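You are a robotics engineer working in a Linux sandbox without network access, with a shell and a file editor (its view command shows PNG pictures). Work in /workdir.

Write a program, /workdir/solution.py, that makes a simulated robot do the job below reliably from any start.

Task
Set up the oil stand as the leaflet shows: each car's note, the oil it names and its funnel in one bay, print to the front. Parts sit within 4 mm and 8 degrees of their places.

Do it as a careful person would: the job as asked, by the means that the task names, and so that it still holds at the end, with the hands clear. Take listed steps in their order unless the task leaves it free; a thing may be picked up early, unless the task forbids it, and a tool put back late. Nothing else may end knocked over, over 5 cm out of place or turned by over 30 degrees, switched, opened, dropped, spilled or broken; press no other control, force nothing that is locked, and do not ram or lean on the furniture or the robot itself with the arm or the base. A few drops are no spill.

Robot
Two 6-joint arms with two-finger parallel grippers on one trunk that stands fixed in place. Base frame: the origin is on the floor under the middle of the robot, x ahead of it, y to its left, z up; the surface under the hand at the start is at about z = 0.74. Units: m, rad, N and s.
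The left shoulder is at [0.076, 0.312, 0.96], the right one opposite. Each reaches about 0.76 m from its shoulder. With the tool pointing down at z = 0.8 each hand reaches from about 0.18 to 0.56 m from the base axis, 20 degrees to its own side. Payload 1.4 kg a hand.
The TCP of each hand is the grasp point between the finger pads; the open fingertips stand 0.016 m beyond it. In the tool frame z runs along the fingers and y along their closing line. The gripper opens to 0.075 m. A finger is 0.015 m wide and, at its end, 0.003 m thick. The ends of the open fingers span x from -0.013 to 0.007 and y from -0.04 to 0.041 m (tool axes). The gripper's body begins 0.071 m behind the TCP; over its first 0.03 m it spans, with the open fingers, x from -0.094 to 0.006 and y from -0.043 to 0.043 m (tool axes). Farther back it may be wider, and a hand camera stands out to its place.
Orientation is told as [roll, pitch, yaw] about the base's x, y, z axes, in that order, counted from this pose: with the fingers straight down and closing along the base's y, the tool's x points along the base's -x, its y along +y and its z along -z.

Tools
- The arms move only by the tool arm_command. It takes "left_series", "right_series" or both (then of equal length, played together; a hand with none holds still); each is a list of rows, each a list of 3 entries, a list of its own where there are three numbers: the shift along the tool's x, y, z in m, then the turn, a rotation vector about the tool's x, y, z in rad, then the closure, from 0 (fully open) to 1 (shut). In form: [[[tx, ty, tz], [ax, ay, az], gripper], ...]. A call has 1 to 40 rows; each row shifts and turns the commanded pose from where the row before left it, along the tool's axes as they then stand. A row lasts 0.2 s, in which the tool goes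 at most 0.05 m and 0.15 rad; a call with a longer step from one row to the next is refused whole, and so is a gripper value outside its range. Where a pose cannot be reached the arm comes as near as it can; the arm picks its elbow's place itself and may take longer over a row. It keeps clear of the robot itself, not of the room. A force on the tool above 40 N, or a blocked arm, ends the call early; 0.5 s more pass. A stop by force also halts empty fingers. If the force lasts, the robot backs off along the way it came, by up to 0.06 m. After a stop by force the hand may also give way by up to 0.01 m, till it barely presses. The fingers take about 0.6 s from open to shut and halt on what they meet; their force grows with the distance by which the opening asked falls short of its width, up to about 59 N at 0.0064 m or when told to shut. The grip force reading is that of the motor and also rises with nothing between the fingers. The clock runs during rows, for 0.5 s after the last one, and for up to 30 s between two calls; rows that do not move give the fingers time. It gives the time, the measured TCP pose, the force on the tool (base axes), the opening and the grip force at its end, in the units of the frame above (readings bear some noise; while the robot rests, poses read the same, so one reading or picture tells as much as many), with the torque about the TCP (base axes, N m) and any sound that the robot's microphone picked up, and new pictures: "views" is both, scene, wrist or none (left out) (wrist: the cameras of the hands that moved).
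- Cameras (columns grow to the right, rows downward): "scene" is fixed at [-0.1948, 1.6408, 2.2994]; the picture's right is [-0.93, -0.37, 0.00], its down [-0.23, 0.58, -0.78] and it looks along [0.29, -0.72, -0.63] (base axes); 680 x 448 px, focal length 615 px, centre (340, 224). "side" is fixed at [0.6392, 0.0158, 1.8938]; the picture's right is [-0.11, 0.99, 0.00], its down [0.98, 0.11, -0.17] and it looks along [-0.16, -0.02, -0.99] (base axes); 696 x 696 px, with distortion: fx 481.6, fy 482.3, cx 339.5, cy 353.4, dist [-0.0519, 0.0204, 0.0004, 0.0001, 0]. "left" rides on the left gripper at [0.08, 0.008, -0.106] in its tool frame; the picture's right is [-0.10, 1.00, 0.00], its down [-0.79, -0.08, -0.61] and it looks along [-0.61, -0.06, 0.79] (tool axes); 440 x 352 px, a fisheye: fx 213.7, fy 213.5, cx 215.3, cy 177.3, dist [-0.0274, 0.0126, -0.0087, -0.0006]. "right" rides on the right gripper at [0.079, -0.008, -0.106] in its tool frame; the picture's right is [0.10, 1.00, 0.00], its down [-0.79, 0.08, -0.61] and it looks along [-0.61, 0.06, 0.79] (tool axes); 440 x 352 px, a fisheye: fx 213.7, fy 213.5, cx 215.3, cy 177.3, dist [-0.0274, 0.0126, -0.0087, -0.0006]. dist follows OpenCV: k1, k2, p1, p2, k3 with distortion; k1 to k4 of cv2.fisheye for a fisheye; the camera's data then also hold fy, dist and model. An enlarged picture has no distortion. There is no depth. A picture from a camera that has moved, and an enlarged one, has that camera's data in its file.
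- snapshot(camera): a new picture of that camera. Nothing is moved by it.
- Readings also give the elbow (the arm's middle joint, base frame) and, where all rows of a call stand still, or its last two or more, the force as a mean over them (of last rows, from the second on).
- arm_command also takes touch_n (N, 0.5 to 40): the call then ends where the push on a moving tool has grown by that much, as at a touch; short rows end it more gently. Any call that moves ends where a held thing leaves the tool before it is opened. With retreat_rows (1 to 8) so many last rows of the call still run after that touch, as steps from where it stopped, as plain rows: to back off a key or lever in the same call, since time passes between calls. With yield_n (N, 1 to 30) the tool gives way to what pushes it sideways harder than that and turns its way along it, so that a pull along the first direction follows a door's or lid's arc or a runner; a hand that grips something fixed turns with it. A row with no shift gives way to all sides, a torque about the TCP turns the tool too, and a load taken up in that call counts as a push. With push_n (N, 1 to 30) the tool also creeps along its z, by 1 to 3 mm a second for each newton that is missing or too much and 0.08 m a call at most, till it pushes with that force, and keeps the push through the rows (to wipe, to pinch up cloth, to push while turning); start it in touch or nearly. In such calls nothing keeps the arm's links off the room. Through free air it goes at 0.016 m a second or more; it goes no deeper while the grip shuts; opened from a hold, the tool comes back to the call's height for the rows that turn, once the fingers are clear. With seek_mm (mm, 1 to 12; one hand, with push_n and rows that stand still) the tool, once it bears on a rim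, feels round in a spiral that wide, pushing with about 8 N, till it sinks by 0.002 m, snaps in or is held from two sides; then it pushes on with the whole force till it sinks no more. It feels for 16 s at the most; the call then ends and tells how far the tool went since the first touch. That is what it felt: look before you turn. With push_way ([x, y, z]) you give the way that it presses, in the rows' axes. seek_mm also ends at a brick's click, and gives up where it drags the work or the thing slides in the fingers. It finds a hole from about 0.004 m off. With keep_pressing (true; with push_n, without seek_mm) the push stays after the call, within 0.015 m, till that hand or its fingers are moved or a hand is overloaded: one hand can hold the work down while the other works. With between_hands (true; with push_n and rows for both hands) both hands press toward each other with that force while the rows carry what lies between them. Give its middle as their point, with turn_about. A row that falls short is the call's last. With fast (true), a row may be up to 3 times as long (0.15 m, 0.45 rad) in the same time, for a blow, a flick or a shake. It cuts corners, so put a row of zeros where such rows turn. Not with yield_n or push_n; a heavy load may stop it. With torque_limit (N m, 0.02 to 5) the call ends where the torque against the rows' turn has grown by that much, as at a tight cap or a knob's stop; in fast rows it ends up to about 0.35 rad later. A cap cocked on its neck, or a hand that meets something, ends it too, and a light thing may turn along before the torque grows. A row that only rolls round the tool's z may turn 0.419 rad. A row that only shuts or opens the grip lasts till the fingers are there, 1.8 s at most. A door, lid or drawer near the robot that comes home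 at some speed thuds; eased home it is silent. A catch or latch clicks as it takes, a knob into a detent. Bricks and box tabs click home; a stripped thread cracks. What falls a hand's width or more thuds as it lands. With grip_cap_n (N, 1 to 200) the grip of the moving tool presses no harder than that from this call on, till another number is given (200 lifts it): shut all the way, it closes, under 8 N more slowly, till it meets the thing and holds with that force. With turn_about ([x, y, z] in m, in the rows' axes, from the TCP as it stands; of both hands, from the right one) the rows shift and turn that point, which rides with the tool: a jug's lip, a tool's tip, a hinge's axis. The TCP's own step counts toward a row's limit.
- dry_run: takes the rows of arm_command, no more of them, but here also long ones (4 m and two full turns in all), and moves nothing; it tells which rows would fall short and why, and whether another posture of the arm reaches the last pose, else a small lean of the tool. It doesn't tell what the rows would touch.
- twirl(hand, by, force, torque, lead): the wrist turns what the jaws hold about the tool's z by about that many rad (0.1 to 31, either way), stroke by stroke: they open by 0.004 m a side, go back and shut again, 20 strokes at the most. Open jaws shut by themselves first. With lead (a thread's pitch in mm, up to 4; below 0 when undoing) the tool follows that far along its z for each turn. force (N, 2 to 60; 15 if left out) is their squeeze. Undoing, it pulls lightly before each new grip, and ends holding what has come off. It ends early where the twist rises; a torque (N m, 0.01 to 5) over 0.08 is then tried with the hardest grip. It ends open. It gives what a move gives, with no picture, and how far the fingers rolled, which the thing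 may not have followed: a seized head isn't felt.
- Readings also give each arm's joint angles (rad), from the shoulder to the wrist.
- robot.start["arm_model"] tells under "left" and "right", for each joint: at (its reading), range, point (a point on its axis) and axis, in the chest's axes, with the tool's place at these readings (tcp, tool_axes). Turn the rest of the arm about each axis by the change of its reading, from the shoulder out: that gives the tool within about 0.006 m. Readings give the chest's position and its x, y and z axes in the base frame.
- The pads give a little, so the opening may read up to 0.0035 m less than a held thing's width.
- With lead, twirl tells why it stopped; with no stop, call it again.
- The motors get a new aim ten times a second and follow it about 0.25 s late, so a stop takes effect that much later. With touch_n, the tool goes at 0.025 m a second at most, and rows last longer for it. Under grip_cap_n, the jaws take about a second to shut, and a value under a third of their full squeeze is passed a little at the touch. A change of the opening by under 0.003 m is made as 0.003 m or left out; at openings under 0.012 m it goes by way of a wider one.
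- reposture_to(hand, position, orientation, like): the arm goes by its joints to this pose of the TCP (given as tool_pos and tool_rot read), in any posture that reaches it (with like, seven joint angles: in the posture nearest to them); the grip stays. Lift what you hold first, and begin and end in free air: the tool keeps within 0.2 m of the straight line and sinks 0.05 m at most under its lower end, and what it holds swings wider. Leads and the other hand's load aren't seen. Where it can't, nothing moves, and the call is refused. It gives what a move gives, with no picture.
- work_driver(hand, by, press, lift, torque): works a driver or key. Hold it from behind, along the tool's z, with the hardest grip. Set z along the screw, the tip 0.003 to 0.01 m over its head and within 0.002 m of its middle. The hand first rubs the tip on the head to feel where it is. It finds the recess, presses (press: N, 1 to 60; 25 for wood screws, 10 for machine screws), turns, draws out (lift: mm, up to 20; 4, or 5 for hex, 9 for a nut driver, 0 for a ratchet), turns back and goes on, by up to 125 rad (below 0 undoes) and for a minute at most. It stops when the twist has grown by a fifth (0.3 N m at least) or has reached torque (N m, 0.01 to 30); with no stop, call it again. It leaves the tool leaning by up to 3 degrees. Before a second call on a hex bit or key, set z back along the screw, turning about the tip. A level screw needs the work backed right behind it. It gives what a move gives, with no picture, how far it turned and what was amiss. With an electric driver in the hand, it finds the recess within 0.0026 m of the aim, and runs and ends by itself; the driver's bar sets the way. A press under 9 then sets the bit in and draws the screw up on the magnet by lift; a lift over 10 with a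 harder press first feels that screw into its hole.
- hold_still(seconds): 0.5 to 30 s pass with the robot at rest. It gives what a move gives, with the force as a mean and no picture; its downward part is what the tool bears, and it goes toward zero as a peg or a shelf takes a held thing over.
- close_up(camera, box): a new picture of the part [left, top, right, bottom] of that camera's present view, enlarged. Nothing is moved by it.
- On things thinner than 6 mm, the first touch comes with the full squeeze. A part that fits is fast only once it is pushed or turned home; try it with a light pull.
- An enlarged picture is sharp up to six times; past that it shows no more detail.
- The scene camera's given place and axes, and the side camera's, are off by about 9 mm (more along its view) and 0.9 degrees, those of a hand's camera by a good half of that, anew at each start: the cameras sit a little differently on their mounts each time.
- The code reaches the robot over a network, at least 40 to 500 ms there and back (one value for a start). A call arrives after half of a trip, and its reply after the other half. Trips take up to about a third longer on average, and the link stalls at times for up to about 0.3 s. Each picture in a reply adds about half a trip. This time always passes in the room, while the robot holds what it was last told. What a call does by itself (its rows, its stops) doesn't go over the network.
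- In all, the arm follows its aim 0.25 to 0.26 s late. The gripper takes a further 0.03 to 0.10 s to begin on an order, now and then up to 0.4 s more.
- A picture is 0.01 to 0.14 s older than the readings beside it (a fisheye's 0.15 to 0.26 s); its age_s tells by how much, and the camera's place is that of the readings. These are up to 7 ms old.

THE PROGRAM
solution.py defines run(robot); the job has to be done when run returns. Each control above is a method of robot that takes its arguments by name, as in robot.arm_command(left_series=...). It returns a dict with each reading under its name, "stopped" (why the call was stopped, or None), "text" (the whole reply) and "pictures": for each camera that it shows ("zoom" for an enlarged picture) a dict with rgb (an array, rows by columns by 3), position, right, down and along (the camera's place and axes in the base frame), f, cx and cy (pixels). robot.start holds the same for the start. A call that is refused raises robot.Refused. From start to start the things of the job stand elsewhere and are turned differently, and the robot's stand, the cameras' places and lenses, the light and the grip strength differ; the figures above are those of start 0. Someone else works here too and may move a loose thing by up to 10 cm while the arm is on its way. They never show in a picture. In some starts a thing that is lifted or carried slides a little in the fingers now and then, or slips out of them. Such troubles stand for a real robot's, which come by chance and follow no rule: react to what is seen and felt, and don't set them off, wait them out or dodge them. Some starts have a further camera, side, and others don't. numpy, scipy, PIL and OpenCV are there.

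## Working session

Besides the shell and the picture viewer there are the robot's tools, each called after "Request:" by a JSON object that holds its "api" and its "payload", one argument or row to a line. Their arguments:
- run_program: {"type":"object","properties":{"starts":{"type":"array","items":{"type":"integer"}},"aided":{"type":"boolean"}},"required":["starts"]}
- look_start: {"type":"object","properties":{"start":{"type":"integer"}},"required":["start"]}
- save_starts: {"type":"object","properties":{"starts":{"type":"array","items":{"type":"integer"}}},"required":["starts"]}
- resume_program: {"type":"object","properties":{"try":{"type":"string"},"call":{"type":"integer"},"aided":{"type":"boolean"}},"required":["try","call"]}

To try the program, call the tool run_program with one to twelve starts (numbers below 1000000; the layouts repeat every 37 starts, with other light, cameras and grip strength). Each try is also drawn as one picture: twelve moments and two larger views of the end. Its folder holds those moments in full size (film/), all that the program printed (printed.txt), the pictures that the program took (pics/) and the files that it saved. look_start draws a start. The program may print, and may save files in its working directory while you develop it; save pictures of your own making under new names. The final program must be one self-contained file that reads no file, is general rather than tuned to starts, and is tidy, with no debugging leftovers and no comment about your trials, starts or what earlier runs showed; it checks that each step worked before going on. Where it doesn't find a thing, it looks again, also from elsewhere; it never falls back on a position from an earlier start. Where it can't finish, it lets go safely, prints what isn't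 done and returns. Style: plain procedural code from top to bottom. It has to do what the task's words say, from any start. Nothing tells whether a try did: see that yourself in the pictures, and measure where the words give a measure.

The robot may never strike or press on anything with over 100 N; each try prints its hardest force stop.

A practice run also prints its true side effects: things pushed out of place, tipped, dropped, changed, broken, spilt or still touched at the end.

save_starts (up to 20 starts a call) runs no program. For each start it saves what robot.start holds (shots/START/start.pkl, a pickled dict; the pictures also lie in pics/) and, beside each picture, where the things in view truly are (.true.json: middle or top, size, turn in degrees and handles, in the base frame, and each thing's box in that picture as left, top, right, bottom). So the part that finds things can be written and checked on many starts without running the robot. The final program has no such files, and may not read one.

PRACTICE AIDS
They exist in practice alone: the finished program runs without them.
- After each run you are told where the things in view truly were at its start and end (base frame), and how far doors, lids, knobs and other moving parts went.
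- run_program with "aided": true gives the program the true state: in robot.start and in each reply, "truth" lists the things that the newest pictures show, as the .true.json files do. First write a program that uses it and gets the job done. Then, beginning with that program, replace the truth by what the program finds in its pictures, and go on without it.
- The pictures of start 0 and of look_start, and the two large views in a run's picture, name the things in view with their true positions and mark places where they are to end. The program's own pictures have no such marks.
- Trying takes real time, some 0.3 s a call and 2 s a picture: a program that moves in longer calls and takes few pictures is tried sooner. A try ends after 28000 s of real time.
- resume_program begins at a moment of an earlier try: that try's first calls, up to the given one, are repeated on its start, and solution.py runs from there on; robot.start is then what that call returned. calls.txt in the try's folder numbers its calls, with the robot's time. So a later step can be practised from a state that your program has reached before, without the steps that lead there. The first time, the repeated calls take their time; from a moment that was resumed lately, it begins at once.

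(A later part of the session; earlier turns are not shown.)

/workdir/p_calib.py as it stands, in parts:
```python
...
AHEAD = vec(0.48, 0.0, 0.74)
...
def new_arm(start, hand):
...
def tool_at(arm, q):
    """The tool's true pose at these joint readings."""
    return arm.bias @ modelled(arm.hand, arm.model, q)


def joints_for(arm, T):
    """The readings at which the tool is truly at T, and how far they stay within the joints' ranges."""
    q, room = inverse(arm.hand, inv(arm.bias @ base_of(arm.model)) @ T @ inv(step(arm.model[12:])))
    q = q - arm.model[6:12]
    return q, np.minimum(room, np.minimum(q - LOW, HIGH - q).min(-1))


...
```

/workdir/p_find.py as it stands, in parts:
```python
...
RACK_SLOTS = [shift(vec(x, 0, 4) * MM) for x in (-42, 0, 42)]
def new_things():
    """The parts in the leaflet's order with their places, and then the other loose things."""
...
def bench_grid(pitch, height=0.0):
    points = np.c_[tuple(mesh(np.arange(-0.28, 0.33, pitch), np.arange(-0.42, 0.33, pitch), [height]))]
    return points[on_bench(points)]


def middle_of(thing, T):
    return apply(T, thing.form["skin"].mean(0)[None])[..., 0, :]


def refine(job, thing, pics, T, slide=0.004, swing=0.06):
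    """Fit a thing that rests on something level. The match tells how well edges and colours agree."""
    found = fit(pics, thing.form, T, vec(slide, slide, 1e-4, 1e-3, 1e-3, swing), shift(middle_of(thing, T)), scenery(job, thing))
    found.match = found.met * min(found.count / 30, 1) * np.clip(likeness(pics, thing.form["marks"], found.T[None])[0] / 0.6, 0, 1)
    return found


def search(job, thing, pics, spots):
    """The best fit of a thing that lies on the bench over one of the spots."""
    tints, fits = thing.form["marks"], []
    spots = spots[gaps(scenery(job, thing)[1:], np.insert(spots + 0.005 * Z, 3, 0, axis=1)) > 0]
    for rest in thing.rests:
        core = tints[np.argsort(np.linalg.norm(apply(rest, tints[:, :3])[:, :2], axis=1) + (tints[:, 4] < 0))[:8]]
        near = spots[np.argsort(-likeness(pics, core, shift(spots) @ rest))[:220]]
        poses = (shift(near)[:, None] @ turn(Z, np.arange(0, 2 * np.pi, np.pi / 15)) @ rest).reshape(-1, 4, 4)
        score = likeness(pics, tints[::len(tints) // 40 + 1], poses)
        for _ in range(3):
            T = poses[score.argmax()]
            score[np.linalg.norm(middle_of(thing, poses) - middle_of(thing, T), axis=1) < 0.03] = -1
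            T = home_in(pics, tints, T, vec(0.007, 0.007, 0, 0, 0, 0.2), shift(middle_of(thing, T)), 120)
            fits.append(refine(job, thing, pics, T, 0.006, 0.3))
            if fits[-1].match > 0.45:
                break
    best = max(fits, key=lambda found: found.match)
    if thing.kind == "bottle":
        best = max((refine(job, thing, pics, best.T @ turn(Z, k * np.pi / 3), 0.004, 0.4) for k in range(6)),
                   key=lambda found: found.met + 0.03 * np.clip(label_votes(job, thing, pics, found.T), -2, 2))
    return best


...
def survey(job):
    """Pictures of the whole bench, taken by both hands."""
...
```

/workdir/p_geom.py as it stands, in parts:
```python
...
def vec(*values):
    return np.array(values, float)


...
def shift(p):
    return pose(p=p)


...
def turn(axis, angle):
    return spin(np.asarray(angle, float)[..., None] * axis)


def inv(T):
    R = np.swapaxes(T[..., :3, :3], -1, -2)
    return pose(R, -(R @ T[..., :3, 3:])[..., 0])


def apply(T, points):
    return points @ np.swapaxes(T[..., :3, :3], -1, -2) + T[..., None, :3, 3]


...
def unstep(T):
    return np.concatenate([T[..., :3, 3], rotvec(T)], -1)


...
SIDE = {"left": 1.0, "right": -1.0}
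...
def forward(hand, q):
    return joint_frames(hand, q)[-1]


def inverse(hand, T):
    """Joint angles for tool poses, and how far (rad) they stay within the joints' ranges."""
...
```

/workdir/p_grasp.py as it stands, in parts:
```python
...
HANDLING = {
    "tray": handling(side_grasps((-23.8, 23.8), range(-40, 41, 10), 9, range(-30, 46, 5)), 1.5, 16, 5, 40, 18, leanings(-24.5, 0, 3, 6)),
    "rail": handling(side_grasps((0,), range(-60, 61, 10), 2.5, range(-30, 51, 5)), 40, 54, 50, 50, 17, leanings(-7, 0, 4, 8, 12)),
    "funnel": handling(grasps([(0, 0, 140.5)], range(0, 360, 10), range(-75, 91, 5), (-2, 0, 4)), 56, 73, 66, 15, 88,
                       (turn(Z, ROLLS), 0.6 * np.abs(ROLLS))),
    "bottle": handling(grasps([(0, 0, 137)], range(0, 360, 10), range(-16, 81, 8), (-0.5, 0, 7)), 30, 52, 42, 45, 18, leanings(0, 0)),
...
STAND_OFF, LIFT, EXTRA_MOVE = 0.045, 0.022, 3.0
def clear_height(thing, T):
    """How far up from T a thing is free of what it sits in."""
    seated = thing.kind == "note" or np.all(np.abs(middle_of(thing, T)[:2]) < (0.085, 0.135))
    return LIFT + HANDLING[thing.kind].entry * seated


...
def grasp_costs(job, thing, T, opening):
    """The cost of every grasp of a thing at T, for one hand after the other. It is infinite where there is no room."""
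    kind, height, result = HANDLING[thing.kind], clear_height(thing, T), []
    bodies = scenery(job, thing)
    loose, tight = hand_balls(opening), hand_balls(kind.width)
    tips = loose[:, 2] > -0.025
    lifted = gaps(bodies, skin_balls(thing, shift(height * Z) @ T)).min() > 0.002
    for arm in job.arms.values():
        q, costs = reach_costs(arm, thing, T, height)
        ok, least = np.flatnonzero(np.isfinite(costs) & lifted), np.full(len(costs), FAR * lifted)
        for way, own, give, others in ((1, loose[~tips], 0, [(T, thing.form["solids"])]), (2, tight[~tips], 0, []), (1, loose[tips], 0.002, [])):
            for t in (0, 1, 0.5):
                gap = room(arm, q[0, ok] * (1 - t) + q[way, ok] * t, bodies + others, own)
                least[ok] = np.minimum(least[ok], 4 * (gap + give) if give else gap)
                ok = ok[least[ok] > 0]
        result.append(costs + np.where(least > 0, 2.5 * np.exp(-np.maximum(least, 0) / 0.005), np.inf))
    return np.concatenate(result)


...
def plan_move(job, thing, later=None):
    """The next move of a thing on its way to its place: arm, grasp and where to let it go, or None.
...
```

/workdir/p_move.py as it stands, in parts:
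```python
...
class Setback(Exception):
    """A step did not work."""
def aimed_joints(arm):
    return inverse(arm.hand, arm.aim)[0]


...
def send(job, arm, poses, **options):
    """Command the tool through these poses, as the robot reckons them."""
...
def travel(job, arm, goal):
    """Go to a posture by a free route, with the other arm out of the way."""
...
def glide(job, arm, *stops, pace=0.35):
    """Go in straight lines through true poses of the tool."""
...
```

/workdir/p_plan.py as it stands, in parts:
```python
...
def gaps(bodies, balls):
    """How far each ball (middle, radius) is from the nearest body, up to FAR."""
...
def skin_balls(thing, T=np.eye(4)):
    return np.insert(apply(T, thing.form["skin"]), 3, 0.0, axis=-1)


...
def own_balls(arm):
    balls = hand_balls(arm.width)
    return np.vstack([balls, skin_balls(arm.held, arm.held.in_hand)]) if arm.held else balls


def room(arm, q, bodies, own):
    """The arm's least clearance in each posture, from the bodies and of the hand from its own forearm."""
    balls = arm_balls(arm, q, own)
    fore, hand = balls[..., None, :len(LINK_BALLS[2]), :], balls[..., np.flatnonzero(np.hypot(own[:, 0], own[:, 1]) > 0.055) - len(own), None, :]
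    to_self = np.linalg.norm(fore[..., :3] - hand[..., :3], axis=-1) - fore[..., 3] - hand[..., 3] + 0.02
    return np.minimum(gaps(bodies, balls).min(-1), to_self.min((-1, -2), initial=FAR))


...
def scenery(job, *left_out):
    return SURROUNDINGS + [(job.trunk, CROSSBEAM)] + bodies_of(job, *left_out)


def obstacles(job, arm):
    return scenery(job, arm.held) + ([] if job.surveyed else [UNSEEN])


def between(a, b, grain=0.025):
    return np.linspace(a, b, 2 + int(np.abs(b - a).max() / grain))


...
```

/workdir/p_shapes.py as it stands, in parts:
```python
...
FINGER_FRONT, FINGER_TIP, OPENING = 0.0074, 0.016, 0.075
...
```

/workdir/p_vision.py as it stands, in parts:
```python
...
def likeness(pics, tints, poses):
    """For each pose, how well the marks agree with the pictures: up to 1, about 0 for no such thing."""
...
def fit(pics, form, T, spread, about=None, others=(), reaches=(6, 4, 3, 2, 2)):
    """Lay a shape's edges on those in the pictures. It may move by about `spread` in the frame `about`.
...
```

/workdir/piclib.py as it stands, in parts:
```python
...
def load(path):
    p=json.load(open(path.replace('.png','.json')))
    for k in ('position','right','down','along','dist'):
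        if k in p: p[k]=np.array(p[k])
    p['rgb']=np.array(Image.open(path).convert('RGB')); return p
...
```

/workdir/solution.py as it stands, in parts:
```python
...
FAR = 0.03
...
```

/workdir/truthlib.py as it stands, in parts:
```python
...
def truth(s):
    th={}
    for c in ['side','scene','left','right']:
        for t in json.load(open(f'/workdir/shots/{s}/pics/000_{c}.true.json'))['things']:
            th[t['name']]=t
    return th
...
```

```bash
cd /workdir && python - <<'E'
s=open('p_grasp.py').read()
s=s.replace("""    lifted = gaps(bodies, skin_balls(thing, shift(height * Z) @ T)).min() > 0.002
""","""    lifted = gaps(bodies, skin_balls(thing, shift(height * Z) @ T)).min()
""").replace("np.flatnonzero(np.isfinite(costs) & lifted), np.full(len(costs), FAR * lifted)","np.flatnonzero(np.isfinite(costs)), np.full(len(costs), lifted)")
open('p_grasp.py','w').write(s)
E
cat > p_job.py <<'E'


# ---------------------------------------------------------------- picking and placing


def grip(job, arm, width, **options):
    arm.closure = float(np.clip(1 - width / OPENING, 0, 1))
    send(job, arm, [arm.aim], **options)


def miss_of(arm, tool, points):
    """How far the points that belong to a pose of the tool lie from where they should."""
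    return apply(tool_at(arm, arm.q) @ inv(tool), points) - points


def settle(job, arm, tool, points, tolerance, tries=6):
    """Trim the command until the tool truly rests at a pose, as judged at these points."""
    for _ in range(tries):
        if np.linalg.norm(miss_of(arm, tool, points) * (1, 1, 0.4), axis=1).max() < tolerance:
            break
        arm.trim = arm.trim + 0.8 * (joints_for(arm, tool)[0] - arm.q)
        glide(job, arm, tool)


def measure(job, thing, pics):
    """Fit a thing near where it is thought to be."""
    if clear_height(thing, thing.T) == LIFT:
        return refine(job, thing, pics, thing.T)
    return judged(thing, pics, fit(pics, thing.form, thing.T, vec(0.003, 0.003, 0.003, 0.04, 0.04, 0.06),
                                   shift(middle_of(thing, thing.T)), scenery(job, thing)))


def pick(job, thing, arm, grasp):
    kind = HANDLING[thing.kind]
    grip(job, arm, kind.wide)
    travel(job, arm, joints_for(arm, thing.T @ grasp @ shift(-STAND_OFF * Z))[0])
    found = measure(job, thing, [look(job, arm)])
    note("pre-grasp", thing, found)
    if found.match < 0.3:
        raise Setback(f"the {thing.name} is not where it was")
    thing.T = found.T
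    tool = thing.T @ grasp
    for back in (0.03, 0.018):
        glide(job, arm, tool @ shift(-back * Z))
        settle(job, arm, tool @ shift(-back * Z), tool[None, :3, 3], 0.001, 2)
    glide(job, arm, tool)
    settle(job, arm, tool, tool[None, :3, 3], 0.001, 2)
    grip(job, arm, 0, grip_cap_n=kind.force)
    note("gripped", thing, None, arm, tool)
    if abs(arm.width - kind.width) > 0.005:
        raise Setback(f"the fingers missed the {thing.name}")
    arm.held, thing.in_hand = thing, inv(grasp)
    glide(job, arm, shift(clear_height(thing, thing.T) * Z) @ tool)
    look_in_hand(job, arm)


def look_in_hand(job, arm):
    """See how the held thing sits in the fingers."""
    thing, pic = arm.held, look(job, arm)
    found = judged(thing, [pic], fit([pic], thing.form, thing.T, vec(0.003, 0.0007, 0.003, 0.04, 0.1, 0.04), pic.tool, scenery(job, thing)))
    note("in hand", thing, found, arm)
    if found.match > 0.25:
        thing.T, thing.in_hand = found.T, inv(pic.tool) @ found.T


def place(job, arm, target):
    thing = arm.held
    kind, height = HANDLING[thing.kind], clear_height(thing, target)

    def tool(above):
        return shift(above * Z) @ target @ inv(thing.in_hand)

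    travel(job, arm, joints_for(arm, tool(height))[0])
    look_in_hand(job, arm)
    hover = height - LIFT + 0.005
    skin = thing.form["skin"]
    foot = apply(shift(hover * Z) @ target, skin[skin[:, 2] < 0.001])
    for _ in range(2):
        glide(job, arm, tool(hover))
        settle(job, arm, tool(hover), foot, 0.0008)
        look_in_hand(job, arm)
    settle(job, arm, tool(hover), foot, 0.0008)
    note("hover", thing, None, arm, tool(hover))
    glide(job, arm, tool(-0.002))
    note("down", thing, None, arm, tool(0))
    look_in_hand(job, arm)
    grip(job, arm, kind.release)
    arm.held, thing.T = None, target
    glide(job, arm, tool(0) @ shift(-STAND_OFF * Z))
    found = measure(job, thing, [look(job, arm)])
    note("set", thing, found)
    thing.T = found.T


def find_all(job, pics):
    things = job.things
    loose = [t for kind in ("bottle", "funnel", "rack", "rail", "tray") for t in things.values() if t.kind == kind]
    for thing in loose:
        found = search(job, thing, pics, bench_grid(0.008))
        thing.T = found.T if found.match > 0.2 else None
    for thing in loose:
        if thing.T is not None:
            found = refine(job, thing, pics, thing.T)
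            note("survey", thing, found)
            thing.T = found.T
            if thing.kind in ("tray", "rail", "rack") and thing.T[0, 0] < 0:
                thing.T = thing.T @ turn(Z, np.pi)
    slots = things["note rack"].T @ np.array(RACK_SLOTS)
    for thing in things.values():
        if thing.kind == "note":
            tints = thing.form["marks"]
            thing.T = slots[likeness(pics, tints[tints[:, 4] > 0], slots).argmax()]
    job.surveyed = True


def new_job(robot):
    return SimpleNamespace(robot=robot, arms={hand: new_arm(robot.start, hand) for hand in SIDE}, things=new_things(),
                           surveyed=False, trunk=shift(-AHEAD))
E
python - <<'E'
s=open('/workdir/p_find.py').read()
a=s.index('def refine('); b=s.index('def search(')
s=s[:a]+'''def judged(thing, pics, found):
    """A fit with its match, which tells how well edges and colours agree."""
    found.match = found.met * min(found.count / 30, 1) * np.clip(likeness(pics, thing.form["marks"], found.T[None])[0] / 0.6, 0, 1)
    return found


def refine(job, thing, pics, T, slide=0.004, swing=0.06):
    """Fit a thing that rests on something level."""
    spread = vec(slide, slide, 1e-4, 1e-3, 1e-3, swing)
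    return judged(thing, pics, fit(pics, thing.form, T, spread, shift(middle_of(thing, T)), scenery(job, thing)))


'''+s[b:]
open('/workdir/p_find.py','w').write(s)
E
cat > d_base.py <<'E'

import pickle,time,sys,traceback,copy
np.set_printoptions(precision=1,suppress=True,linewidth=190)
DBG=SimpleNamespace(calls=0,truth={},S=None,job=None,log=[],clock=0,reply=None)
def mmdeg(T):
    d=unstep(T); return np.concatenate([d[...,:3]*1e3,np.degrees(d[...,3:])],-1)
class Spy:
    def __init__(s,r): s.r=r; s.start=r.start; s.Refused=r.Refused; s.take(r.start)
    def take(s,rep):
        for t in rep.get('truth',None) or []: DBG.truth[t['name']]=t
        if DBG.S is None and 'orange oil note' in DBG.truth:
            n=DBG.truth['orange oil note']['centre']; DBG.S=vec(n[0]+0.0255,n[1]-0.215,0.74)
        DBG.clock=rep.get('clock',DBG.clock); DBG.reply=rep
    def __getattr__(s,k):
        def f(**kw):
            rep=getattr(s.r,k)(**kw); DBG.calls+=1; s.take(rep)
            if rep.get('stopped'): print('   STOP call',DBG.calls,rep['stopped'])
            return rep
        return f
def true_of(thing):
    w=thing.name.split()
    n={'note':w[0]+' oil note','bottle':'small %s oil bottle'%w[0],'funnel':'small '+thing.name}.get(thing.kind,thing.name)
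    t=DBG.truth.get(n)
    if t is None or DBG.S is None: return ''
    return 'true %s yaw %.1f size %s'%((vec(*t['centre'])-DBG.S)*1e3,t['yaw'],vec(*t['size'])*1e3)
def centre_of(thing,T):
    p=apply(T,thing.form['skin']); return (p.min(0)+p.max(0))/2*1e3
def note(tag,thing,found=None,arm=None,tool=None):
    out='%3d %5.0f %-9s %-13s'%(DBG.calls,DBG.clock,tag,thing.name)
    if found is not None:
        out+=' m %.2f/%.2f/%d at %s r %s'%(found.match,found.met,found.count,centre_of(thing,found.T),mmdeg(found.T)[3:])
        if arm is not None: out+=' d %s stand %.2f'%(mmdeg(inv(arm.pic.tool)@found.T@inv(thing.in_hand)),arm.pic.met)
        out+=' '+true_of(thing)
    if tool is not None:
        T=tool_at(arm,arm.q); out+=' miss %s %s w %.1f F %s g %.0f'%((T-tool)[:3,3]*1e3,mmdeg(T@inv(tool))[3:],arm.width*1e3,vec(*DBG.reply[arm.hand+'_contact_force']),DBG.reply[arm.hand+'_grasp_force'])
    print(out)
    if found is not None and tag!='survey':
        pic=max((a.pic for a in DBG.job.arms.values()),key=lambda p:p.n)
        DBG.log.append((tag,thing.name,found.T,thing.T,pic,{k:t.T for k,t in DBG.job.things.items()}))
_look=look
def look(job,arm):
    p=_look(job,arm); p.n=DBG.calls; return p
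def save(job,name):
    pickle.dump({k:v for k,v in vars(job).items() if k!='robot'}|dict(calls=DBG.calls,S=DBG.S),open(name,'wb'))
def show(t,m):
    if m is None: print('PLAN',t.name,'NONE'); return
    G=m.grasp
    print('PLAN %s cost %.1f'%(t.name,m.cost),np.array(m.parts),m.arm.hand,'yaw %.0f lean %.0f y %.0f'%(np.degrees(np.arctan2(-G[0,1],G[1,1])),np.degrees(np.arcsin(-G[2,0])),apply(G,vec(0,0,.016)[None])[0,1]*1e3),'to',mmdeg(m.target))
E
cat > d_a.py <<'E'
def run(robot):
    job=DBG.job=new_job(Spy(robot))
    try:
        find_all(job,survey(job))
        for t in list(job.things.values())[:2]:
            m=plan_move(job,t); show(t,m)
            pick(job,t,m.arm,m.grasp); place(job,m.arm,m.target)
    except Exception: traceback.print_exc(file=sys.stdout)
    pickle.dump(DBG.log,open('log.pkl','wb'))
E
./mk sol d_base.py d_a.py
```

```text
(no output)
```

Request:
{"api": "run_program", "payload": {
  "starts": [0,2],
  "aided": true
}}

```text
start 0: the program ran to its end; ended at 128 s after 38 calls; force stops 0; side effects: stand tray is still touched; picture: runs/013_start0/film.png
truly, at the start (base frame, m): drip tray middle [0.344, 0.156, 0.749], turned -104.0 degrees; funnel rail middle [0.326, -0.125, 0.746], turned -81.0 degrees; orange oil note middle [0.51, 0.215, 0.768], turned -90.0 degrees; small grey oil bottle middle [0.671, -0.028, 0.813], turned 142.0 degrees; small orange funnel middle [0.545, -0.232, 0.76], turned 33.0 degrees; blue oil note middle [0.468, 0.215, 0.768], turned -90.0 degrees; small blue oil bottle middle [0.608, 0.225, 0.813], turned 108.0 degrees; small blue funnel middle [0.63, -0.232, 0.76], turned 33.0 degrees; green oil note middle [0.552, 0.215, 0.768], turned -90.0 degrees; small green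 oil bottle middle [0.815, -0.304, 0.813], turned -165.0 degrees; small green funnel middle [0.45, -0.232, 0.76], turned 147.0 degrees; measuring glass middle [0.32, -0.446, 0.782], turned -90.0 degrees; measuring glass middle [0.32, -0.378, 0.782], turned -90.0 degrees; measuring glass middle [0.385, -0.446, 0.782], turned -90.0 degrees; measuring glass middle [0.385, -0.378, 0.782], turned -90.0 degrees; yellow timer middle [0.383, -0.565, 0.766], turned -90.0 degrees
truly, at the end (base frame, m): drip tray middle [0.338, 0.146, 0.756], turned -104.0 degrees; funnel rail middle [0.326, -0.125, 0.746], turned -81.0 degrees; orange oil note middle [0.51, 0.215, 0.768], turned -90.0 degrees; small grey oil bottle middle [0.671, -0.028, 0.813], turned 142.0 degrees; small orange funnel middle [0.545, -0.232, 0.76], turned 33.0 degrees; blue oil note middle [0.468, 0.215, 0.768], turned -90.0 degrees; small blue oil bottle middle [0.608, 0.225, 0.813], turned 108.0 degrees; small blue funnel middle [0.63, -0.232, 0.76], turned 33.0 degrees; green oil note middle [0.552, 0.215, 0.768], turned -90.0 degrees; small green oil bottle middle [0.815, -0.304, 0.813], turned -165.0 degrees; small green funnel middle [0.45, -0.232, 0.76], turned 147.0 degrees; spray bottle middle [0.609, 0.57, 1.083], turned -70.0 degrees
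.   72.9] r [   0.    -0.  -126.9] true [135.5 -28.   73. ] yaw 142.0 size [ 58.  42. 146.]
 27    92 survey    blue bottle   m 0.52/0.69/996 at [ 73.3 226.7  72.9] r [   0.    -0.  -160.6] true [ 72.5 225.   73. ] yaw 108.0 size [ 58.  42. 146.]
 27    92 survey    green bottle  m 0.57/0.60/1007 at [ 280.7 -304.7   72.9] r [  0.    0.  -72.1] true [ 279.5 -304.    73. ] yaw -165.0 size [ 58.  42. 146.]
 27    92 survey    red bottle    m 0.56/0.58/886 at [209.7 263.4  72.9] r [ 0.  0. -0.] true [209.5 262.   73. ] yaw -90.0 size [ 58.  42. 146.]
 27    92 survey    orange funnel m 0.44/0.63/997 at [  11.8 -236.    31.2] r [  -2.8  115.  -135.7] true [   9.5 -232.    20. ] yaw 33.0 size [ 66.  56. 142.]
 27    92 survey    blue funnel   m 0.75/0.75/790 at [  96.2 -236.5   31.1] r [  -2.3  115.2 -136. ] true [  94.5 -232.    20. ] yaw 33.0 size [ 66.  56. 142.]
 27    92 survey    green funnel  m 0.67/0.79/1066 at [ -87.5 -236.    31.2] r [  -2.5 -115.1  135.9] true [ -85.5 -232.    20. ] yaw 147.0 size [ 66.  56. 142.]
 27    92 survey    note rack     m 0.61/0.68/688 at [-25.5 215.8   6.9] r [  -0.    -0.  -179.8] 
 27    92 survey    funnel rail   m 0.77/0.77/1951 at [-209.7 -126.     6.2] r [0.  0.  9.4] true [-209.5 -125.     6. ] yaw -81.0 size [266.  40.  12.]
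 27    92 survey    drip tray     m 0.60/0.60/985 at [-192.   157.     8.9] r [  0.   -0.  166.4] true [-191.5  156.     9. ] yaw -104.0 size [205.  49.  18.]
PLAN drip tray cost 1.9 [0.  0.4 1.5] right yaw 90 lean 25 y -29 to [49.5  0.  11.7  0.  -3.   0. ]
 30   116 pre-grasp drip tray     m 0.52/0.52/65 at [-190.5  155.5    8.9] r [  0.   -0.  -14.4] true [-191.5  156.     9. ] yaw -104.0 size [205.  49.  18.]
 36   125 gripped   drip tray     miss [ 0.3  1.  -1. ] [ 0.2  0.  -0.1] w 2.7 F [ 1.7  0.2 -0.3] g 36
 38   128 in hand   drip tray     m 0.54/0.76/43 at [-195.8  144.    14.9] r [ -4.2   1.2 -15.4] d [ 1.5 -0.3 -2.4  0.6  2.3  0.8] stand 0.71 true [-197.5  146.    16. ] yaw -104.0 size [205.  49.  18.]
Traceback (most recent call last):
  File "solution.py", line 1339, in run
    pick(job,t,m.arm,m.grasp); place(job,m.arm,m.target)
                               ~~~~~^^^^^^^^^^^^^^^^^^^^
  File "solution.py", line 1239, in place
    travel(job, arm, joints_for(arm, tool(height))[0])
    ~~~~~~^^^^^^^^^^^^^^^^^^^^^^^^^^^^^^^^^^^^^^^^^^^^
  File "solution.py", line 834, in travel
    raise Setback(f"no free way for the {arm.hand} arm")
<run_path>.Setback: no free way for the right arm

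start 2: the program ran to its end; ended at 118 s after 41 calls; force stops 0; side effects: stand tray is still touched; picture: runs/013_start2/film.png
truly, at the start (base frame, m): drip tray middle [0.35, 0.108, 0.749], turned -80.0 degrees; funnel rail middle [0.263, -0.059, 0.746], turned -92.0 degrees; orange oil note middle [0.46, 0.215, 0.768], turned -90.0 degrees; small grey oil bottle middle [0.613, -0.103, 0.813], turned 12.0 degrees; small orange funnel middle [0.495, -0.232, 0.76], turned 33.0 degrees; blue oil note middle [0.418, 0.215, 0.768], turned -90.0 degrees; small blue oil bottle middle [0.609, 0.01, 0.813], turned -99.0 degrees; small blue funnel middle [0.58, -0.232, 0.76], turned 33.0 degrees; green oil note middle [0.502, 0.215, 0.768], turned -90.0 degrees; small green oil bottle middle [0.706, -0.282, 0.813], turned -22.0 degrees; small green funnel middle [0.4, -0.232, 0.76], turned 147.0 degrees; measuring glass middle [0.27, -0.446, 0.782], turned -90.0 degrees; measuring glass middle [0.335, -0.446, 0.782], turned -90.0 degrees; measuring glass middle [0.27, -0.378, 0.782], turned -90.0 degrees; measuring glass middle [0.335, -0.378, 0.782], turned -90.0 degrees; yellow timer middle [0.333, -0.565, 0.766], turned -90.0 degrees
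truly, at the end (base frame, m): drip tray middle [0.343, 0.112, 0.763], turned -80.0 degrees; funnel rail middle [0.263, -0.059, 0.746], turned -92.0 degrees; orange oil note middle [0.46, 0.215, 0.768], turned -90.0 degrees; small grey oil bottle middle [0.613, -0.103, 0.813], turned 12.0 degrees; small orange funnel middle [0.495, -0.232, 0.76], turned 33.0 degrees; blue oil note middle [0.418, 0.215, 0.768], turned -90.0 degrees; small blue oil bottle middle [0.609, 0.01, 0.813], turned -99.0 degrees; small blue funnel middle [0.58, -0.232, 0.76], turned 33.0 degrees; green oil note middle [0.502, 0.215, 0.768], turned -90.0 degrees; small green oil bottle middle [0.706, -0.282, 0.813], turned -22.0 degrees; small green funnel middle [0.4, -0.232, 0.76], turned 147.0 degrees; measuring glass middle [0.27, -0.378, 0.782], turned -90.0 degrees; measuring glass middle [0.335, -0.378, 0.782], turned -90.0 degrees; measuring glass middle [0.27, -0.446, 0.782], turned -90.0 degrees; measuring glass middle [0.335, -0.446, 0.782], turned -90.0 degrees; orange flow cup middle [0.409, -0.378, 0.771], turned -90.0 degrees
 27    77 survey    grey bottle   m 0.58/0.59/1242 at [ 127.5 -102.9   72.8] r [-0.   0.  99.8] true [ 127.5 -103.    73. ] yaw 12.0 size [ 58.  42. 146.]
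 27    77 survey    blue bottle   m 0.60/0.61/1519 at [123.9   9.8  72.9] r [ 0.   0.  -7.7] true [123.5  10.   73. ] yaw -99.0 size [ 58.  42. 146.]
 27    77 survey    green bottle  m 0.61/0.61/1147 at [ 222.3 -282.8   72.9] r [-0.   0.  66.6] true [ 220.5 -282.    73. ] yaw -22.0 size [ 58.  42. 146.]
 27    77 survey    red bottle    m 0.56/0.59/918 at [209.3 262.3  72.9] r [ 0. -0.  4.] true [209.5 262.   73. ] yaw -90.0 size [ 58.  42. 146.]
 27    77 survey    blue funnel   m 0.69/0.69/1047 at [  95.6 -235.5   31.1] r [  -2.5  115.1 -135.9] true [  94.5 -232.    20. ] yaw 33.0 size [ 66.  56. 142.]
 27    77 survey    green funnel  m 0.73/0.75/1091 at [ -87.1 -235.9   31.2] r [  -2.4 -115.2  135.9] true [ -85.5 -232.    20. ] yaw 147.0 size [ 66.  56. 142.]
 27    77 survey    note rack     m 0.63/0.69/695 at [-25.4 215.3   6.9] r [-0.  0. -0.] 
 27    77 survey    funnel rail   m 0.77/0.77/1803 at [-221.9  -58.6    6.2] r [ 0.  -0.  -2.4] true [-222.5  -59.     6. ] yaw -92.0 size [266.  40.  12.]
 27    77 survey    drip tray     m 0.56/0.56/1122 at [-135.5  108.     8.9] r [   0.     0.  -170.1] true [-135.5  108.     9. ] yaw -80.0 size [205.  49.  18.]
PLAN drip tray cost 1.7 [0.1 0.7 0.9] left yaw -90 lean 15 y 39 to [49.5  0.  11.7  0.  -3.   0. ]
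 31   107 pre-grasp drip tray     m 0.70/0.73/68 at [-134.6  109.5    8.9] r [ 0.  -0.  10.5] true [-135.5  108.     9. ] yaw -80.0 size [205.  49.  18.]
 39   116 gripped   drip tray     miss [ 0.5 -0.3  0.1] [-0.1 -0.2 -0.1] w 2.5 F [-0.5 -0.3 -0.1] g 51
 41   118 in hand   drip tray     m 0.64/0.92/49 at [-141.9  112.8   25. ] r [-0.2  2.3 10.4] d [-0.3 -0.4 -2.5  1.3 -0.8 -0.3] stand 0.77 true [-142.5  112.    23. ] yaw -80.0 size [205.  49.  18.]
Traceback (most recent call last):
  File "solution.py", line 1339, in run
    pick(job,t,m.arm,m.grasp); place(job,m.arm,m.target)
                               ~~~~~^^^^^^^^^^^^^^^^^^^^
  File "solution.py", line 1239, in place
    travel(job, arm, joints_for(arm, tool(height))[0])
    ~~~~~~^^^^^^^^^^^^^^^^^^^^^^^^^^^^^^^^^^^^^^^^^^^^
  File "solution.py", line 834, in travel
    raise Setback(f"no free way for the {arm.hand} arm")
<run_path>.Setback: no free way for the left arm
```

```bash
cd /workdir && cat >> d_base.py <<'E'
_send=send
DBG.moves=[]
def send(job,arm,poses,**o):
    q0=aimed_joints(arm)
    try: return _send(job,arm,poses,**o)
    finally: DBG.moves.append((DBG.calls,arm.hand,inverse(arm.hand,np.array(poses))[0],q0,arm.q,arm.held and arm.held.name,arm.trim))
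def finish(job):
    pickle.dump(DBG.log,open('log.pkl','wb')); pickle.dump(DBG.moves,open('moves.pkl','wb')); save(job,'end.pkl')
E
cat > d_a.py <<'E'
def run(robot):
    job=DBG.job=new_job(Spy(robot))
    try:
        pics=job.pics=survey(job); find_all(job,pics); save(job,'surveyed.pkl')
        for t in list(job.things.values())[:2]:
            m=job.move=plan_move(job,t); show(t,m)
            pick(job,t,m.arm,m.grasp); place(job,m.arm,m.target)
    except Exception: traceback.print_exc(file=sys.stdout)
    finish(job)
E
./mk sol d_base.py d_a.py; cat runs/013_start2/calls.txt | tail -18; ls runs/013_start2
```

```text
24 72.3 s arm_command
25 73.1 s arm_command
26 76.2 s arm_command
27 76.9 s arm_command
28 96.8 s arm_command
29 100.2 s arm_command
30 106.2 s arm_command
31 107.0 s arm_command
32 108.3 s arm_command
33 109.3 s arm_command
34 110.3 s arm_command
35 111.5 s arm_command
36 112.5 s arm_command
37 113.4 s arm_command
38 114.6 s arm_command
39 115.8 s arm_command
40 117.2 s arm_command
41 118.0 s arm_command
calls.txt
film
film.png
log.pkl
pics
printed.txt
solution.py
```

Request:
{"api": "run_program", "payload": {
  "starts": [2],
  "aided": true
}}

```text
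start 2: the program ran to its end; ended at 121 s after 42 calls; force stops 0; side effects: stand tray is still touched; picture: runs/014_start2/film.png
truly, at the start (base frame, m): drip tray middle [0.35, 0.108, 0.749], turned -80.0 degrees; funnel rail middle [0.263, -0.059, 0.746], turned -92.0 degrees; orange oil note middle [0.46, 0.215, 0.768], turned -90.0 degrees; small grey oil bottle middle [0.613, -0.103, 0.813], turned 12.0 degrees; small orange funnel middle [0.495, -0.232, 0.76], turned 33.0 degrees; blue oil note middle [0.418, 0.215, 0.768], turned -90.0 degrees; small blue oil bottle middle [0.609, 0.01, 0.813], turned -99.0 degrees; small blue funnel middle [0.58, -0.232, 0.76], turned 33.0 degrees; green oil note middle [0.502, 0.215, 0.768], turned -90.0 degrees; small green oil bottle middle [0.706, -0.282, 0.813], turned -22.0 degrees; small green funnel middle [0.4, -0.232, 0.76], turned 147.0 degrees; measuring glass middle [0.27, -0.446, 0.782], turned -90.0 degrees; measuring glass middle [0.335, -0.446, 0.782], turned -90.0 degrees; measuring glass middle [0.27, -0.378, 0.782], turned -90.0 degrees; measuring glass middle [0.335, -0.378, 0.782], turned -90.0 degrees; yellow timer middle [0.333, -0.565, 0.766], turned -90.0 degrees
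truly, at the end (base frame, m): drip tray middle [0.342, 0.111, 0.763], turned -79.0 degrees; funnel rail middle [0.263, -0.059, 0.746], turned -92.0 degrees; orange oil note middle [0.46, 0.215, 0.768], turned -90.0 degrees; small grey oil bottle middle [0.613, -0.103, 0.813], turned 12.0 degrees; small orange funnel middle [0.495, -0.232, 0.76], turned 33.0 degrees; blue oil note middle [0.418, 0.215, 0.768], turned -90.0 degrees; small blue oil bottle middle [0.609, 0.01, 0.813], turned -99.0 degrees; small blue funnel middle [0.58, -0.232, 0.76], turned 33.0 degrees; green oil note middle [0.502, 0.215, 0.768], turned -90.0 degrees; small green oil bottle middle [0.706, -0.282, 0.813], turned -22.0 degrees; small green funnel middle [0.4, -0.232, 0.76], turned 147.0 degrees; measuring glass middle [0.27, -0.378, 0.782], turned -90.0 degrees; measuring glass middle [0.335, -0.378, 0.782], turned -90.0 degrees; measuring glass middle [0.27, -0.446, 0.782], turned -90.0 degrees; measuring glass middle [0.335, -0.446, 0.782], turned -90.0 degrees; orange flow cup middle [0.409, -0.378, 0.771], turned -90.0 degrees
 27    77 survey    grey bottle   m 0.59/0.60/1215 at [ 127.6 -102.9   72.9] r [-0.   0.  99.8] true [ 127.5 -103.    73. ] yaw 12.0 size [ 58.  42. 146.]
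 27    77 survey    blue bottle   m 0.60/0.61/1524 at [123.8   9.7  72.9] r [ 0.   0.  -8.1] true [123.5  10.   73. ] yaw -99.0 size [ 58.  42. 146.]
 27    77 survey    green bottle  m 0.59/0.59/1138 at [ 222.8 -283.    72.9] r [-0.   0.  66.4] true [ 220.5 -282.    73. ] yaw -22.0 size [ 58.  42. 146.]
 27    77 survey    red bottle    m 0.57/0.58/920 at [209.7 262.6  72.9] r [ 0.  -0.   4.1] true [209.5 262.   73. ] yaw -90.0 size [ 58.  42. 146.]
 27    77 survey    blue funnel   m 0.68/0.68/1044 at [  95.6 -235.5   31.1] r [  -2.4  115.2 -136. ] true [  94.5 -232.    20. ] yaw 33.0 size [ 66.  56. 142.]
 27    77 survey    green funnel  m 0.72/0.75/1090 at [ -87.3 -235.9   31.2] r [  -2.5 -115.1  135.9] true [ -85.5 -232.    20. ] yaw 147.0 size [ 66.  56. 142.]
 27    77 survey    note rack     m 0.64/0.69/694 at [-25.5 215.4   7. ] r [-0.   0.  -0.1] 
 27    77 survey    funnel rail   m 0.77/0.77/1798 at [-221.9  -58.6    6.2] r [ 0.  -0.  -2.4] true [-222.5  -59.     6. ] yaw -92.0 size [266.  40.  12.]
 27    77 survey    drip tray     m 0.56/0.56/1121 at [-135.5  107.8    8.9] r [ 0.  -0.   9.9] true [-135.5  108.     9. ] yaw -80.0 size [205.  49.  18.]
PLAN drip tray cost 1.7 [0.1 0.7 0.9] left yaw -90 lean 15 y 39 to [49.5  0.  11.7  0.  -3.   0. ]
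 31   109 pre-grasp drip tray     m 0.71/0.73/66 at [-134.7  109.7    8.9] r [ 0.  -0.  10.5] true [-135.5  108.     9. ] yaw -80.0 size [205.  49.  18.]
 40   119 gripped   drip tray     miss [-1.9 -0.4 -1.9] [0.1 0.1 0.1] w 2.5 F [ 0.6 -0.3  1.2] g 51
 42   121 in hand   drip tray     m 0.64/0.92/49 at [-143.7  111.9   25.9] r [-0.4  2.1 10.6] d [-0.3 -0.6 -4.4  0.7 -1.3 -0.2] stand 0.76 true [-143.5  111.    23. ] yaw -79.0 size [205.  49.  18.]
Traceback (most recent call last):
  File "solution.py", line 1347, in run
    pick(job,t,m.arm,m.grasp); place(job,m.arm,m.target)
                               ~~~~~^^^^^^^^^^^^^^^^^^^^
  File "solution.py", line 1239, in place
    travel(job, arm, joints_for(arm, tool(height))[0])
    ~~~~~~^^^^^^^^^^^^^^^^^^^^^^^^^^^^^^^^^^^^^^^^^^^^
  File "solution.py", line 834, in travel
    raise Setback(f"no free way for the {arm.hand} arm")
<run_path>.Setback: no free way for the left arm
```

```bash
cd /workdir && cat > t4.py <<'E'
d=sys.argv[1]
for c,h,Q,q0,q,held,trim in pickle.load(open(d+'/moves.pkl','rb')):
    if len(Q)>1 or c>28: print(c,h[0],len(Q),'move',np.degrees(Q[-1]-q0).round(2),'err',np.degrees(q-Q[-1]).round(2),'tcp',((forward(h,q)-forward(h,Q[-1]))[:3,3]*1e3).round(1),held or '')
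job=SimpleNamespace(**pickle.load(open(d+'/end.pkl','rb'))); m=job.move; arm=m.arm; t=arm.held
goal=joints_for(arm,shift(.04*Z)@m.target@inv(t.in_hand))
print(goal,room(arm,np.array([aimed_joints(arm),goal[0]]),obstacles(job,arm),own_balls(arm))*1e3)
print(room(arm,between(aimed_joints(arm),goal[0]),obstacles(job,arm),own_balls(arm))*1e3)
print(room(arm,between(aimed_joints(arm),goal[0]),[],own_balls(arm))*1e3)
E
./mk t4.py runs/014_start2
```

```text
1 l 17 move [ 81.55 -20.95  13.31  -3.37  -0.05 -27.12] err [-0.34  0.34 -0.46  0.17  0.13  0.4 ] tcp [1.7 0.2 0.8] 
2 r 14 move [-21.65 -16.79   8.31  -2.04   0.93 -32.5 ] err [ 0.23  0.29 -0.17  0.17 -0.13  0.11] tcp [ 0.4  0.1 -0.2] 
3 l 17 move [-91.37  20.15 -14.77 -10.63   5.73  18.93] err [ 0.15  0.13 -0.3   0.32 -0.1  -0.14] tcp [0.2 0.7 0.5] 
5 l 15 move [ 12.74  -3.72   5.47  -6.42 -11.7  -79.83] err [-0.21  0.36 -0.04  0.03  0.2   0.22] tcp [-0.1 -0.9 -1.9] 
7 l 8 move [ 25.77  19.65 -16.77   8.72 -26.01   4.08] err [-0.25 -0.33  0.4  -0.26  0.48  0.04] tcp [-0.7 -0.4 -0.1] 
9 l 23 move [-59.62   6.58  -5.96  -8.81  49.52 -53.09] err [ 0.35  0.31 -0.35  0.   -0.17  0.3 ] tcp [ 2.6  0.9 -0.8] 
11 l 38 move [ 11.38   6.62  -4.45  10.2    1.85 188.37] err [-0.25 -0.13 -0.19 -0.   -0.07 -0.36] tcp [-1.1 -1.9  1.8] 
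13 l 8 move [ -8.55 -37.75  41.77  -8.48   5.09   7.57] err [ 0.22  0.1  -0.08  0.11 -0.46 -0.25] tcp [-0.3  0.2 -0.4] 
15 l 19 move [109.65 -11.53  -5.3   15.41 -24.48 -86.02] err [-0.46  0.29  0.23 -0.11  0.3   0.17] tcp [ 0.9 -0.4 -1.9] 
16 r 17 move [ 91.37  20.15 -14.77 -10.63  -5.73 -18.93] err [-0.33 -0.1  -0.3   0.43  0.22  0.25] tcp [ 0.1 -1.8  1.7] 
18 r 21 move [-60.2   20.66 -15.21  -2.71  57.09 121.16] err [ 0.06 -0.13 -0.1   0.45 -0.37  0.04] tcp [-1.4  0.1  0.4] 
20 r 11 move [  0.02 -25.66  30.37  -3.4  -19.66 -47.01] err [ 0.16  0.33 -0.28 -0.15  0.21  0.18] tcp [ 2.3  0.5 -0.1] 
22 r 34 move [ -27.58  -67.19   54.77   17.18   20.3  -148.31] err [  5.33  13.2  -10.93  -3.53  -4.39  27.77] tcp [ 1.7 -5.8 23.8] 
24 r 22 move [ 78.74  43.77 -21.21 -39.83 -51.32  28.47] err [ 14.76  -3.24   1.     3.07 -17.87  17.29] tcp [-25.  -12.   -3.7] 
26 r 38 move [ 67.11 -51.12  23.43  39.12 -48.45 130.23] err [-42.84  39.63 -17.05 -29.23  23.48 -92.14] tcp [  1.4  65.6 -36.1] 
29 r 40 move [-149.47   59.39  -57.38    0.28   47.78  -65.62] err [ 91.44 -43.83  49.62 -24.64   7.32 -57.81] tcp [ -41.1  309.5 -103.9] 
30 l 27 move [-82.85  26.86  28.23 -52.95 -13.2  -51.6 ] err [ 0.   -0.28 -0.1   0.24  0.09  0.37] tcp [0.2 0.  1.6] 
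31 l 1 move [0. 0. 0. 0. 0. 0.] err [ 0.12 -0.28 -0.1   0.24  0.09  0.37] tcp [0.5 0.5 1.6] 
32 l 3 move [-0.26  3.21  0.02 -3.04 -0.15  0.83] err [-0.02 -0.4  -0.    0.18  0.24  0.06] tcp [0.6 0.3 1.9] 
33 l 2 move [ 0.02  0.32  0.   -0.14 -0.19 -0.05] err [-0.15 -0.66  0.17 -0.08  0.15  0.11] tcp [ 0.7 -0.8  2.6] 
34 l 2 move [ 0.11  0.27 -0.14  0.18  0.03 -0.05] err [-0.14 -0.52  0.19  0.03  0.23  0.15] tcp [-0.1 -0.1  1.9] 
35 l 3 move [-0.47  2.29  0.3  -2.68  0.08  0.47] err [ 0.04 -0.29 -0.11  0.3   0.16 -0.09] tcp [0.7 0.4 1.7] 
36 l 2 move [-0.13 -0.24  0.19 -0.27  0.    0.15] err [-0.06 -0.05 -0.3   0.46  0.15 -0.06] tcp [ 0.5 -0.1  1.1] 
37 l 3 move [-0.69  3.57  0.19 -3.9   0.11  0.69] err [ 0.17 -0.3  -0.37  0.46  0.04 -0.12] tcp [ 2.2 -0.1  2.5] 
38 l 2 move [-0.13 -0.04  0.25 -0.18  0.1   0.06] err [ 0.18 -0.21 -0.62  0.64 -0.06 -0.18] tcp [ 2.9 -0.7  2.8] 
39 l 2 move [-0.04 -0.08  0.25 -0.18  0.1   0.06] err [-0.01 -0.13 -0.47  0.42 -0.16 -0.18] tcp [ 1.8 -1.5  2. ] 
40 l 1 move [0. 0. 0. 0. 0. 0.] err [-0.07 -0.01 -0.24  0.13  0.02  0.16] tcp [ 0.8 -0.9  0.7] 
41 l 4 move [ 0.02 -3.88 -1.21  5.1  -0.   -0.03] err [-0.21  0.89  0.06  0.53  0.02  0.24] tcp [-5.5  1.9 -4.5] drip tray
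42 l 1 move [0. 0. 0. 0. 0. 0.] err [-0.21  0.95  0.06  0.53  0.02  0.24] tcp [-5.6  2.  -4.8] drip tray
(array([-0.53,  1.07,  0.87,  1.04, -0.2 , -1.05]), np.float64(0.4900406848498704)) [19.98 13.5 ]
[19.98 18.   17.   15.18 12.02  9.85  9.33  9.67 10.   10.32 10.6   9.82  6.51  6.53  4.82  6.28  9.18  9.38  9.58 10.12 10.82 11.37 12.04 12.7  13.34 13.87 14.45 15.05
 15.63 16.2  16.39 16.36 16.47 16.82 17.25 17.67 18.07 17.49 14.32 11.4   8.81  6.7   5.26  4.67  3.97  2.77  2.55  3.3   4.65  6.44  7.73  8.78 10.07 11.6  12.54 13.5 ]
[30. 30. 30. 30. 30. 30. 30. 30. 30. 30. 30. 30. 30. 30. 30. 30. 30. 30. 30. 30. 30. 30. 30. 30. 30. 30. 30. 30. 30. 30. 30. 30. 30. 30. 30. 30. 30. 30. 30. 30. 30. 30.
 30. 30. 30. 30. 30. 30. 30. 30. 30. 30. 30. 30. 30. 30.]
```

```bash
cd /workdir && cat > t4.py <<'E'
d=sys.argv[1]
for c,h,Q,q0,q,held,trim in pickle.load(open(d+'/moves.pkl','rb')):
    if c==22:
        print(np.degrees(q0)); print(np.c_[np.degrees(Q),forward(h,Q)[:,:3,3]*1e3].round(1)); print(np.degrees(q))
        chain=forward(h,np.vstack([q0,Q])); rows=[[d[:3].tolist(),d[3:].tolist(),0.0] for d in unstep(inv(chain[:-1])@chain[1:])]
        open('solution.py','w').write('''
def run(robot):
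    rows=%r
    print(robot.dry_run(right_series=rows)['text'])
    r=robot.arm_command(right_series=rows); print(r['text']); print(r.keys())
'''%rows)
E
./mk t4.py runs/014_start2
```

```text
[-23.25   3.68 100.66  63.47  31.69  55.22]
[[ -23.3    3.5  100.8   63.5   31.7   54.8  370.  -371.7  986.6]
 [ -23.5    3.   101.2   63.6   31.9   53.8  367.2 -370.7  987.4]
 [ -23.8    2.2  101.9   63.8   32.1   52.   362.7 -369.2  988.6]
 [ -24.3    1.1  102.7   64.1   32.5   49.6  356.6 -367.   990.3]
 [ -24.8   -0.2  103.8   64.5   32.9   46.6  349.2 -364.1  992.3]
 [ -25.5   -1.8  105.1   64.9   33.3   43.1  340.7 -360.4  994.6]
 [ -26.2   -3.6  106.6   65.3   33.9   39.1  331.3 -356.   997.1]
 [ -27.1   -5.6  108.3   65.8   34.5   34.6  321.2 -350.9  999.8]
 [ -28.    -7.8  110.1   66.4   35.2   29.8  310.7 -344.9 1002.6]
 [ -29.   -10.2  112.    67.    35.9   24.5  300.1 -338.3 1005.5]
 [ -30.   -12.7  114.    67.7   36.7   19.   289.5 -331.  1008.3]
 [ -31.1  -15.4  116.2   68.3   37.4   13.2  279.2 -323.3 1011.1]
 [ -32.2  -18.1  118.4   69.    38.3    7.1  269.3 -315.1 1013.7]
 [ -33.4  -20.9  120.7   69.8   39.1    0.9  260.2 -306.7 1016. ]
 [ -34.5  -23.8  123.1   70.5   40.    -5.5  251.8 -298.3 1018. ]
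 [ -35.7  -26.8  125.5   71.3   40.9  -12.   244.3 -290.  1019.6]
 [ -37.   -29.7  127.9   72.    41.8  -18.5  237.7 -282.  1020.8]
 [ -38.2  -32.7  130.3   72.8   42.7  -25.   232.2 -274.5 1021.4]
 [ -39.4  -35.6  132.7   73.5   43.6  -31.5  227.5 -267.6 1021.6]
 [ -40.6  -38.5  135.1   74.3   44.4  -38.   223.7 -261.5 1021.1]
 [ -41.7  -41.4  137.4   75.    45.3  -44.2  220.8 -256.1 1020.1]
 [ -42.9  -44.1  139.6   75.7   46.1  -50.3  218.6 -251.6 1018.5]
 [ -44.   -46.8  141.8   76.4   46.9  -56.2  216.9 -247.8 1016.4]
 [ -45.   -49.4  143.9   77.    47.7  -61.8  215.8 -244.9 1013.8]
 [ -46.   -51.8  145.9   77.6   48.4  -67.2  215.1 -242.7 1010.9]
 [ -46.9  -54.   147.7   78.2   49.1  -72.1  214.7 -241.2 1007.7]
 [ -47.8  -56.   149.4   78.7   49.7  -76.6  214.5 -240.2 1004.4]
 [ -48.5  -57.9  150.9   79.2   50.3  -80.7  214.5 -239.7 1001.1]
 [ -49.2  -59.5  152.2   79.6   50.8  -84.3  214.5 -239.4  997.9]
 [ -49.8  -60.9  153.3   80.    51.2  -87.3  214.6 -239.4  995.1]
 [ -50.2  -62.   154.2   80.3   51.5  -89.8  214.7 -239.6  992.7]
 [ -50.5  -62.8  154.9   80.5   51.8  -91.6  214.8 -239.7  990.8]
 [ -50.8  -63.3  155.3   80.6   51.9  -92.7  214.9 -239.8  989.6]
 [ -50.8  -63.5  155.4   80.6   52.   -93.1  214.9 -239.9  989.2]]
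[-45.49 -50.31 144.5   77.12  47.6  -65.32]
```

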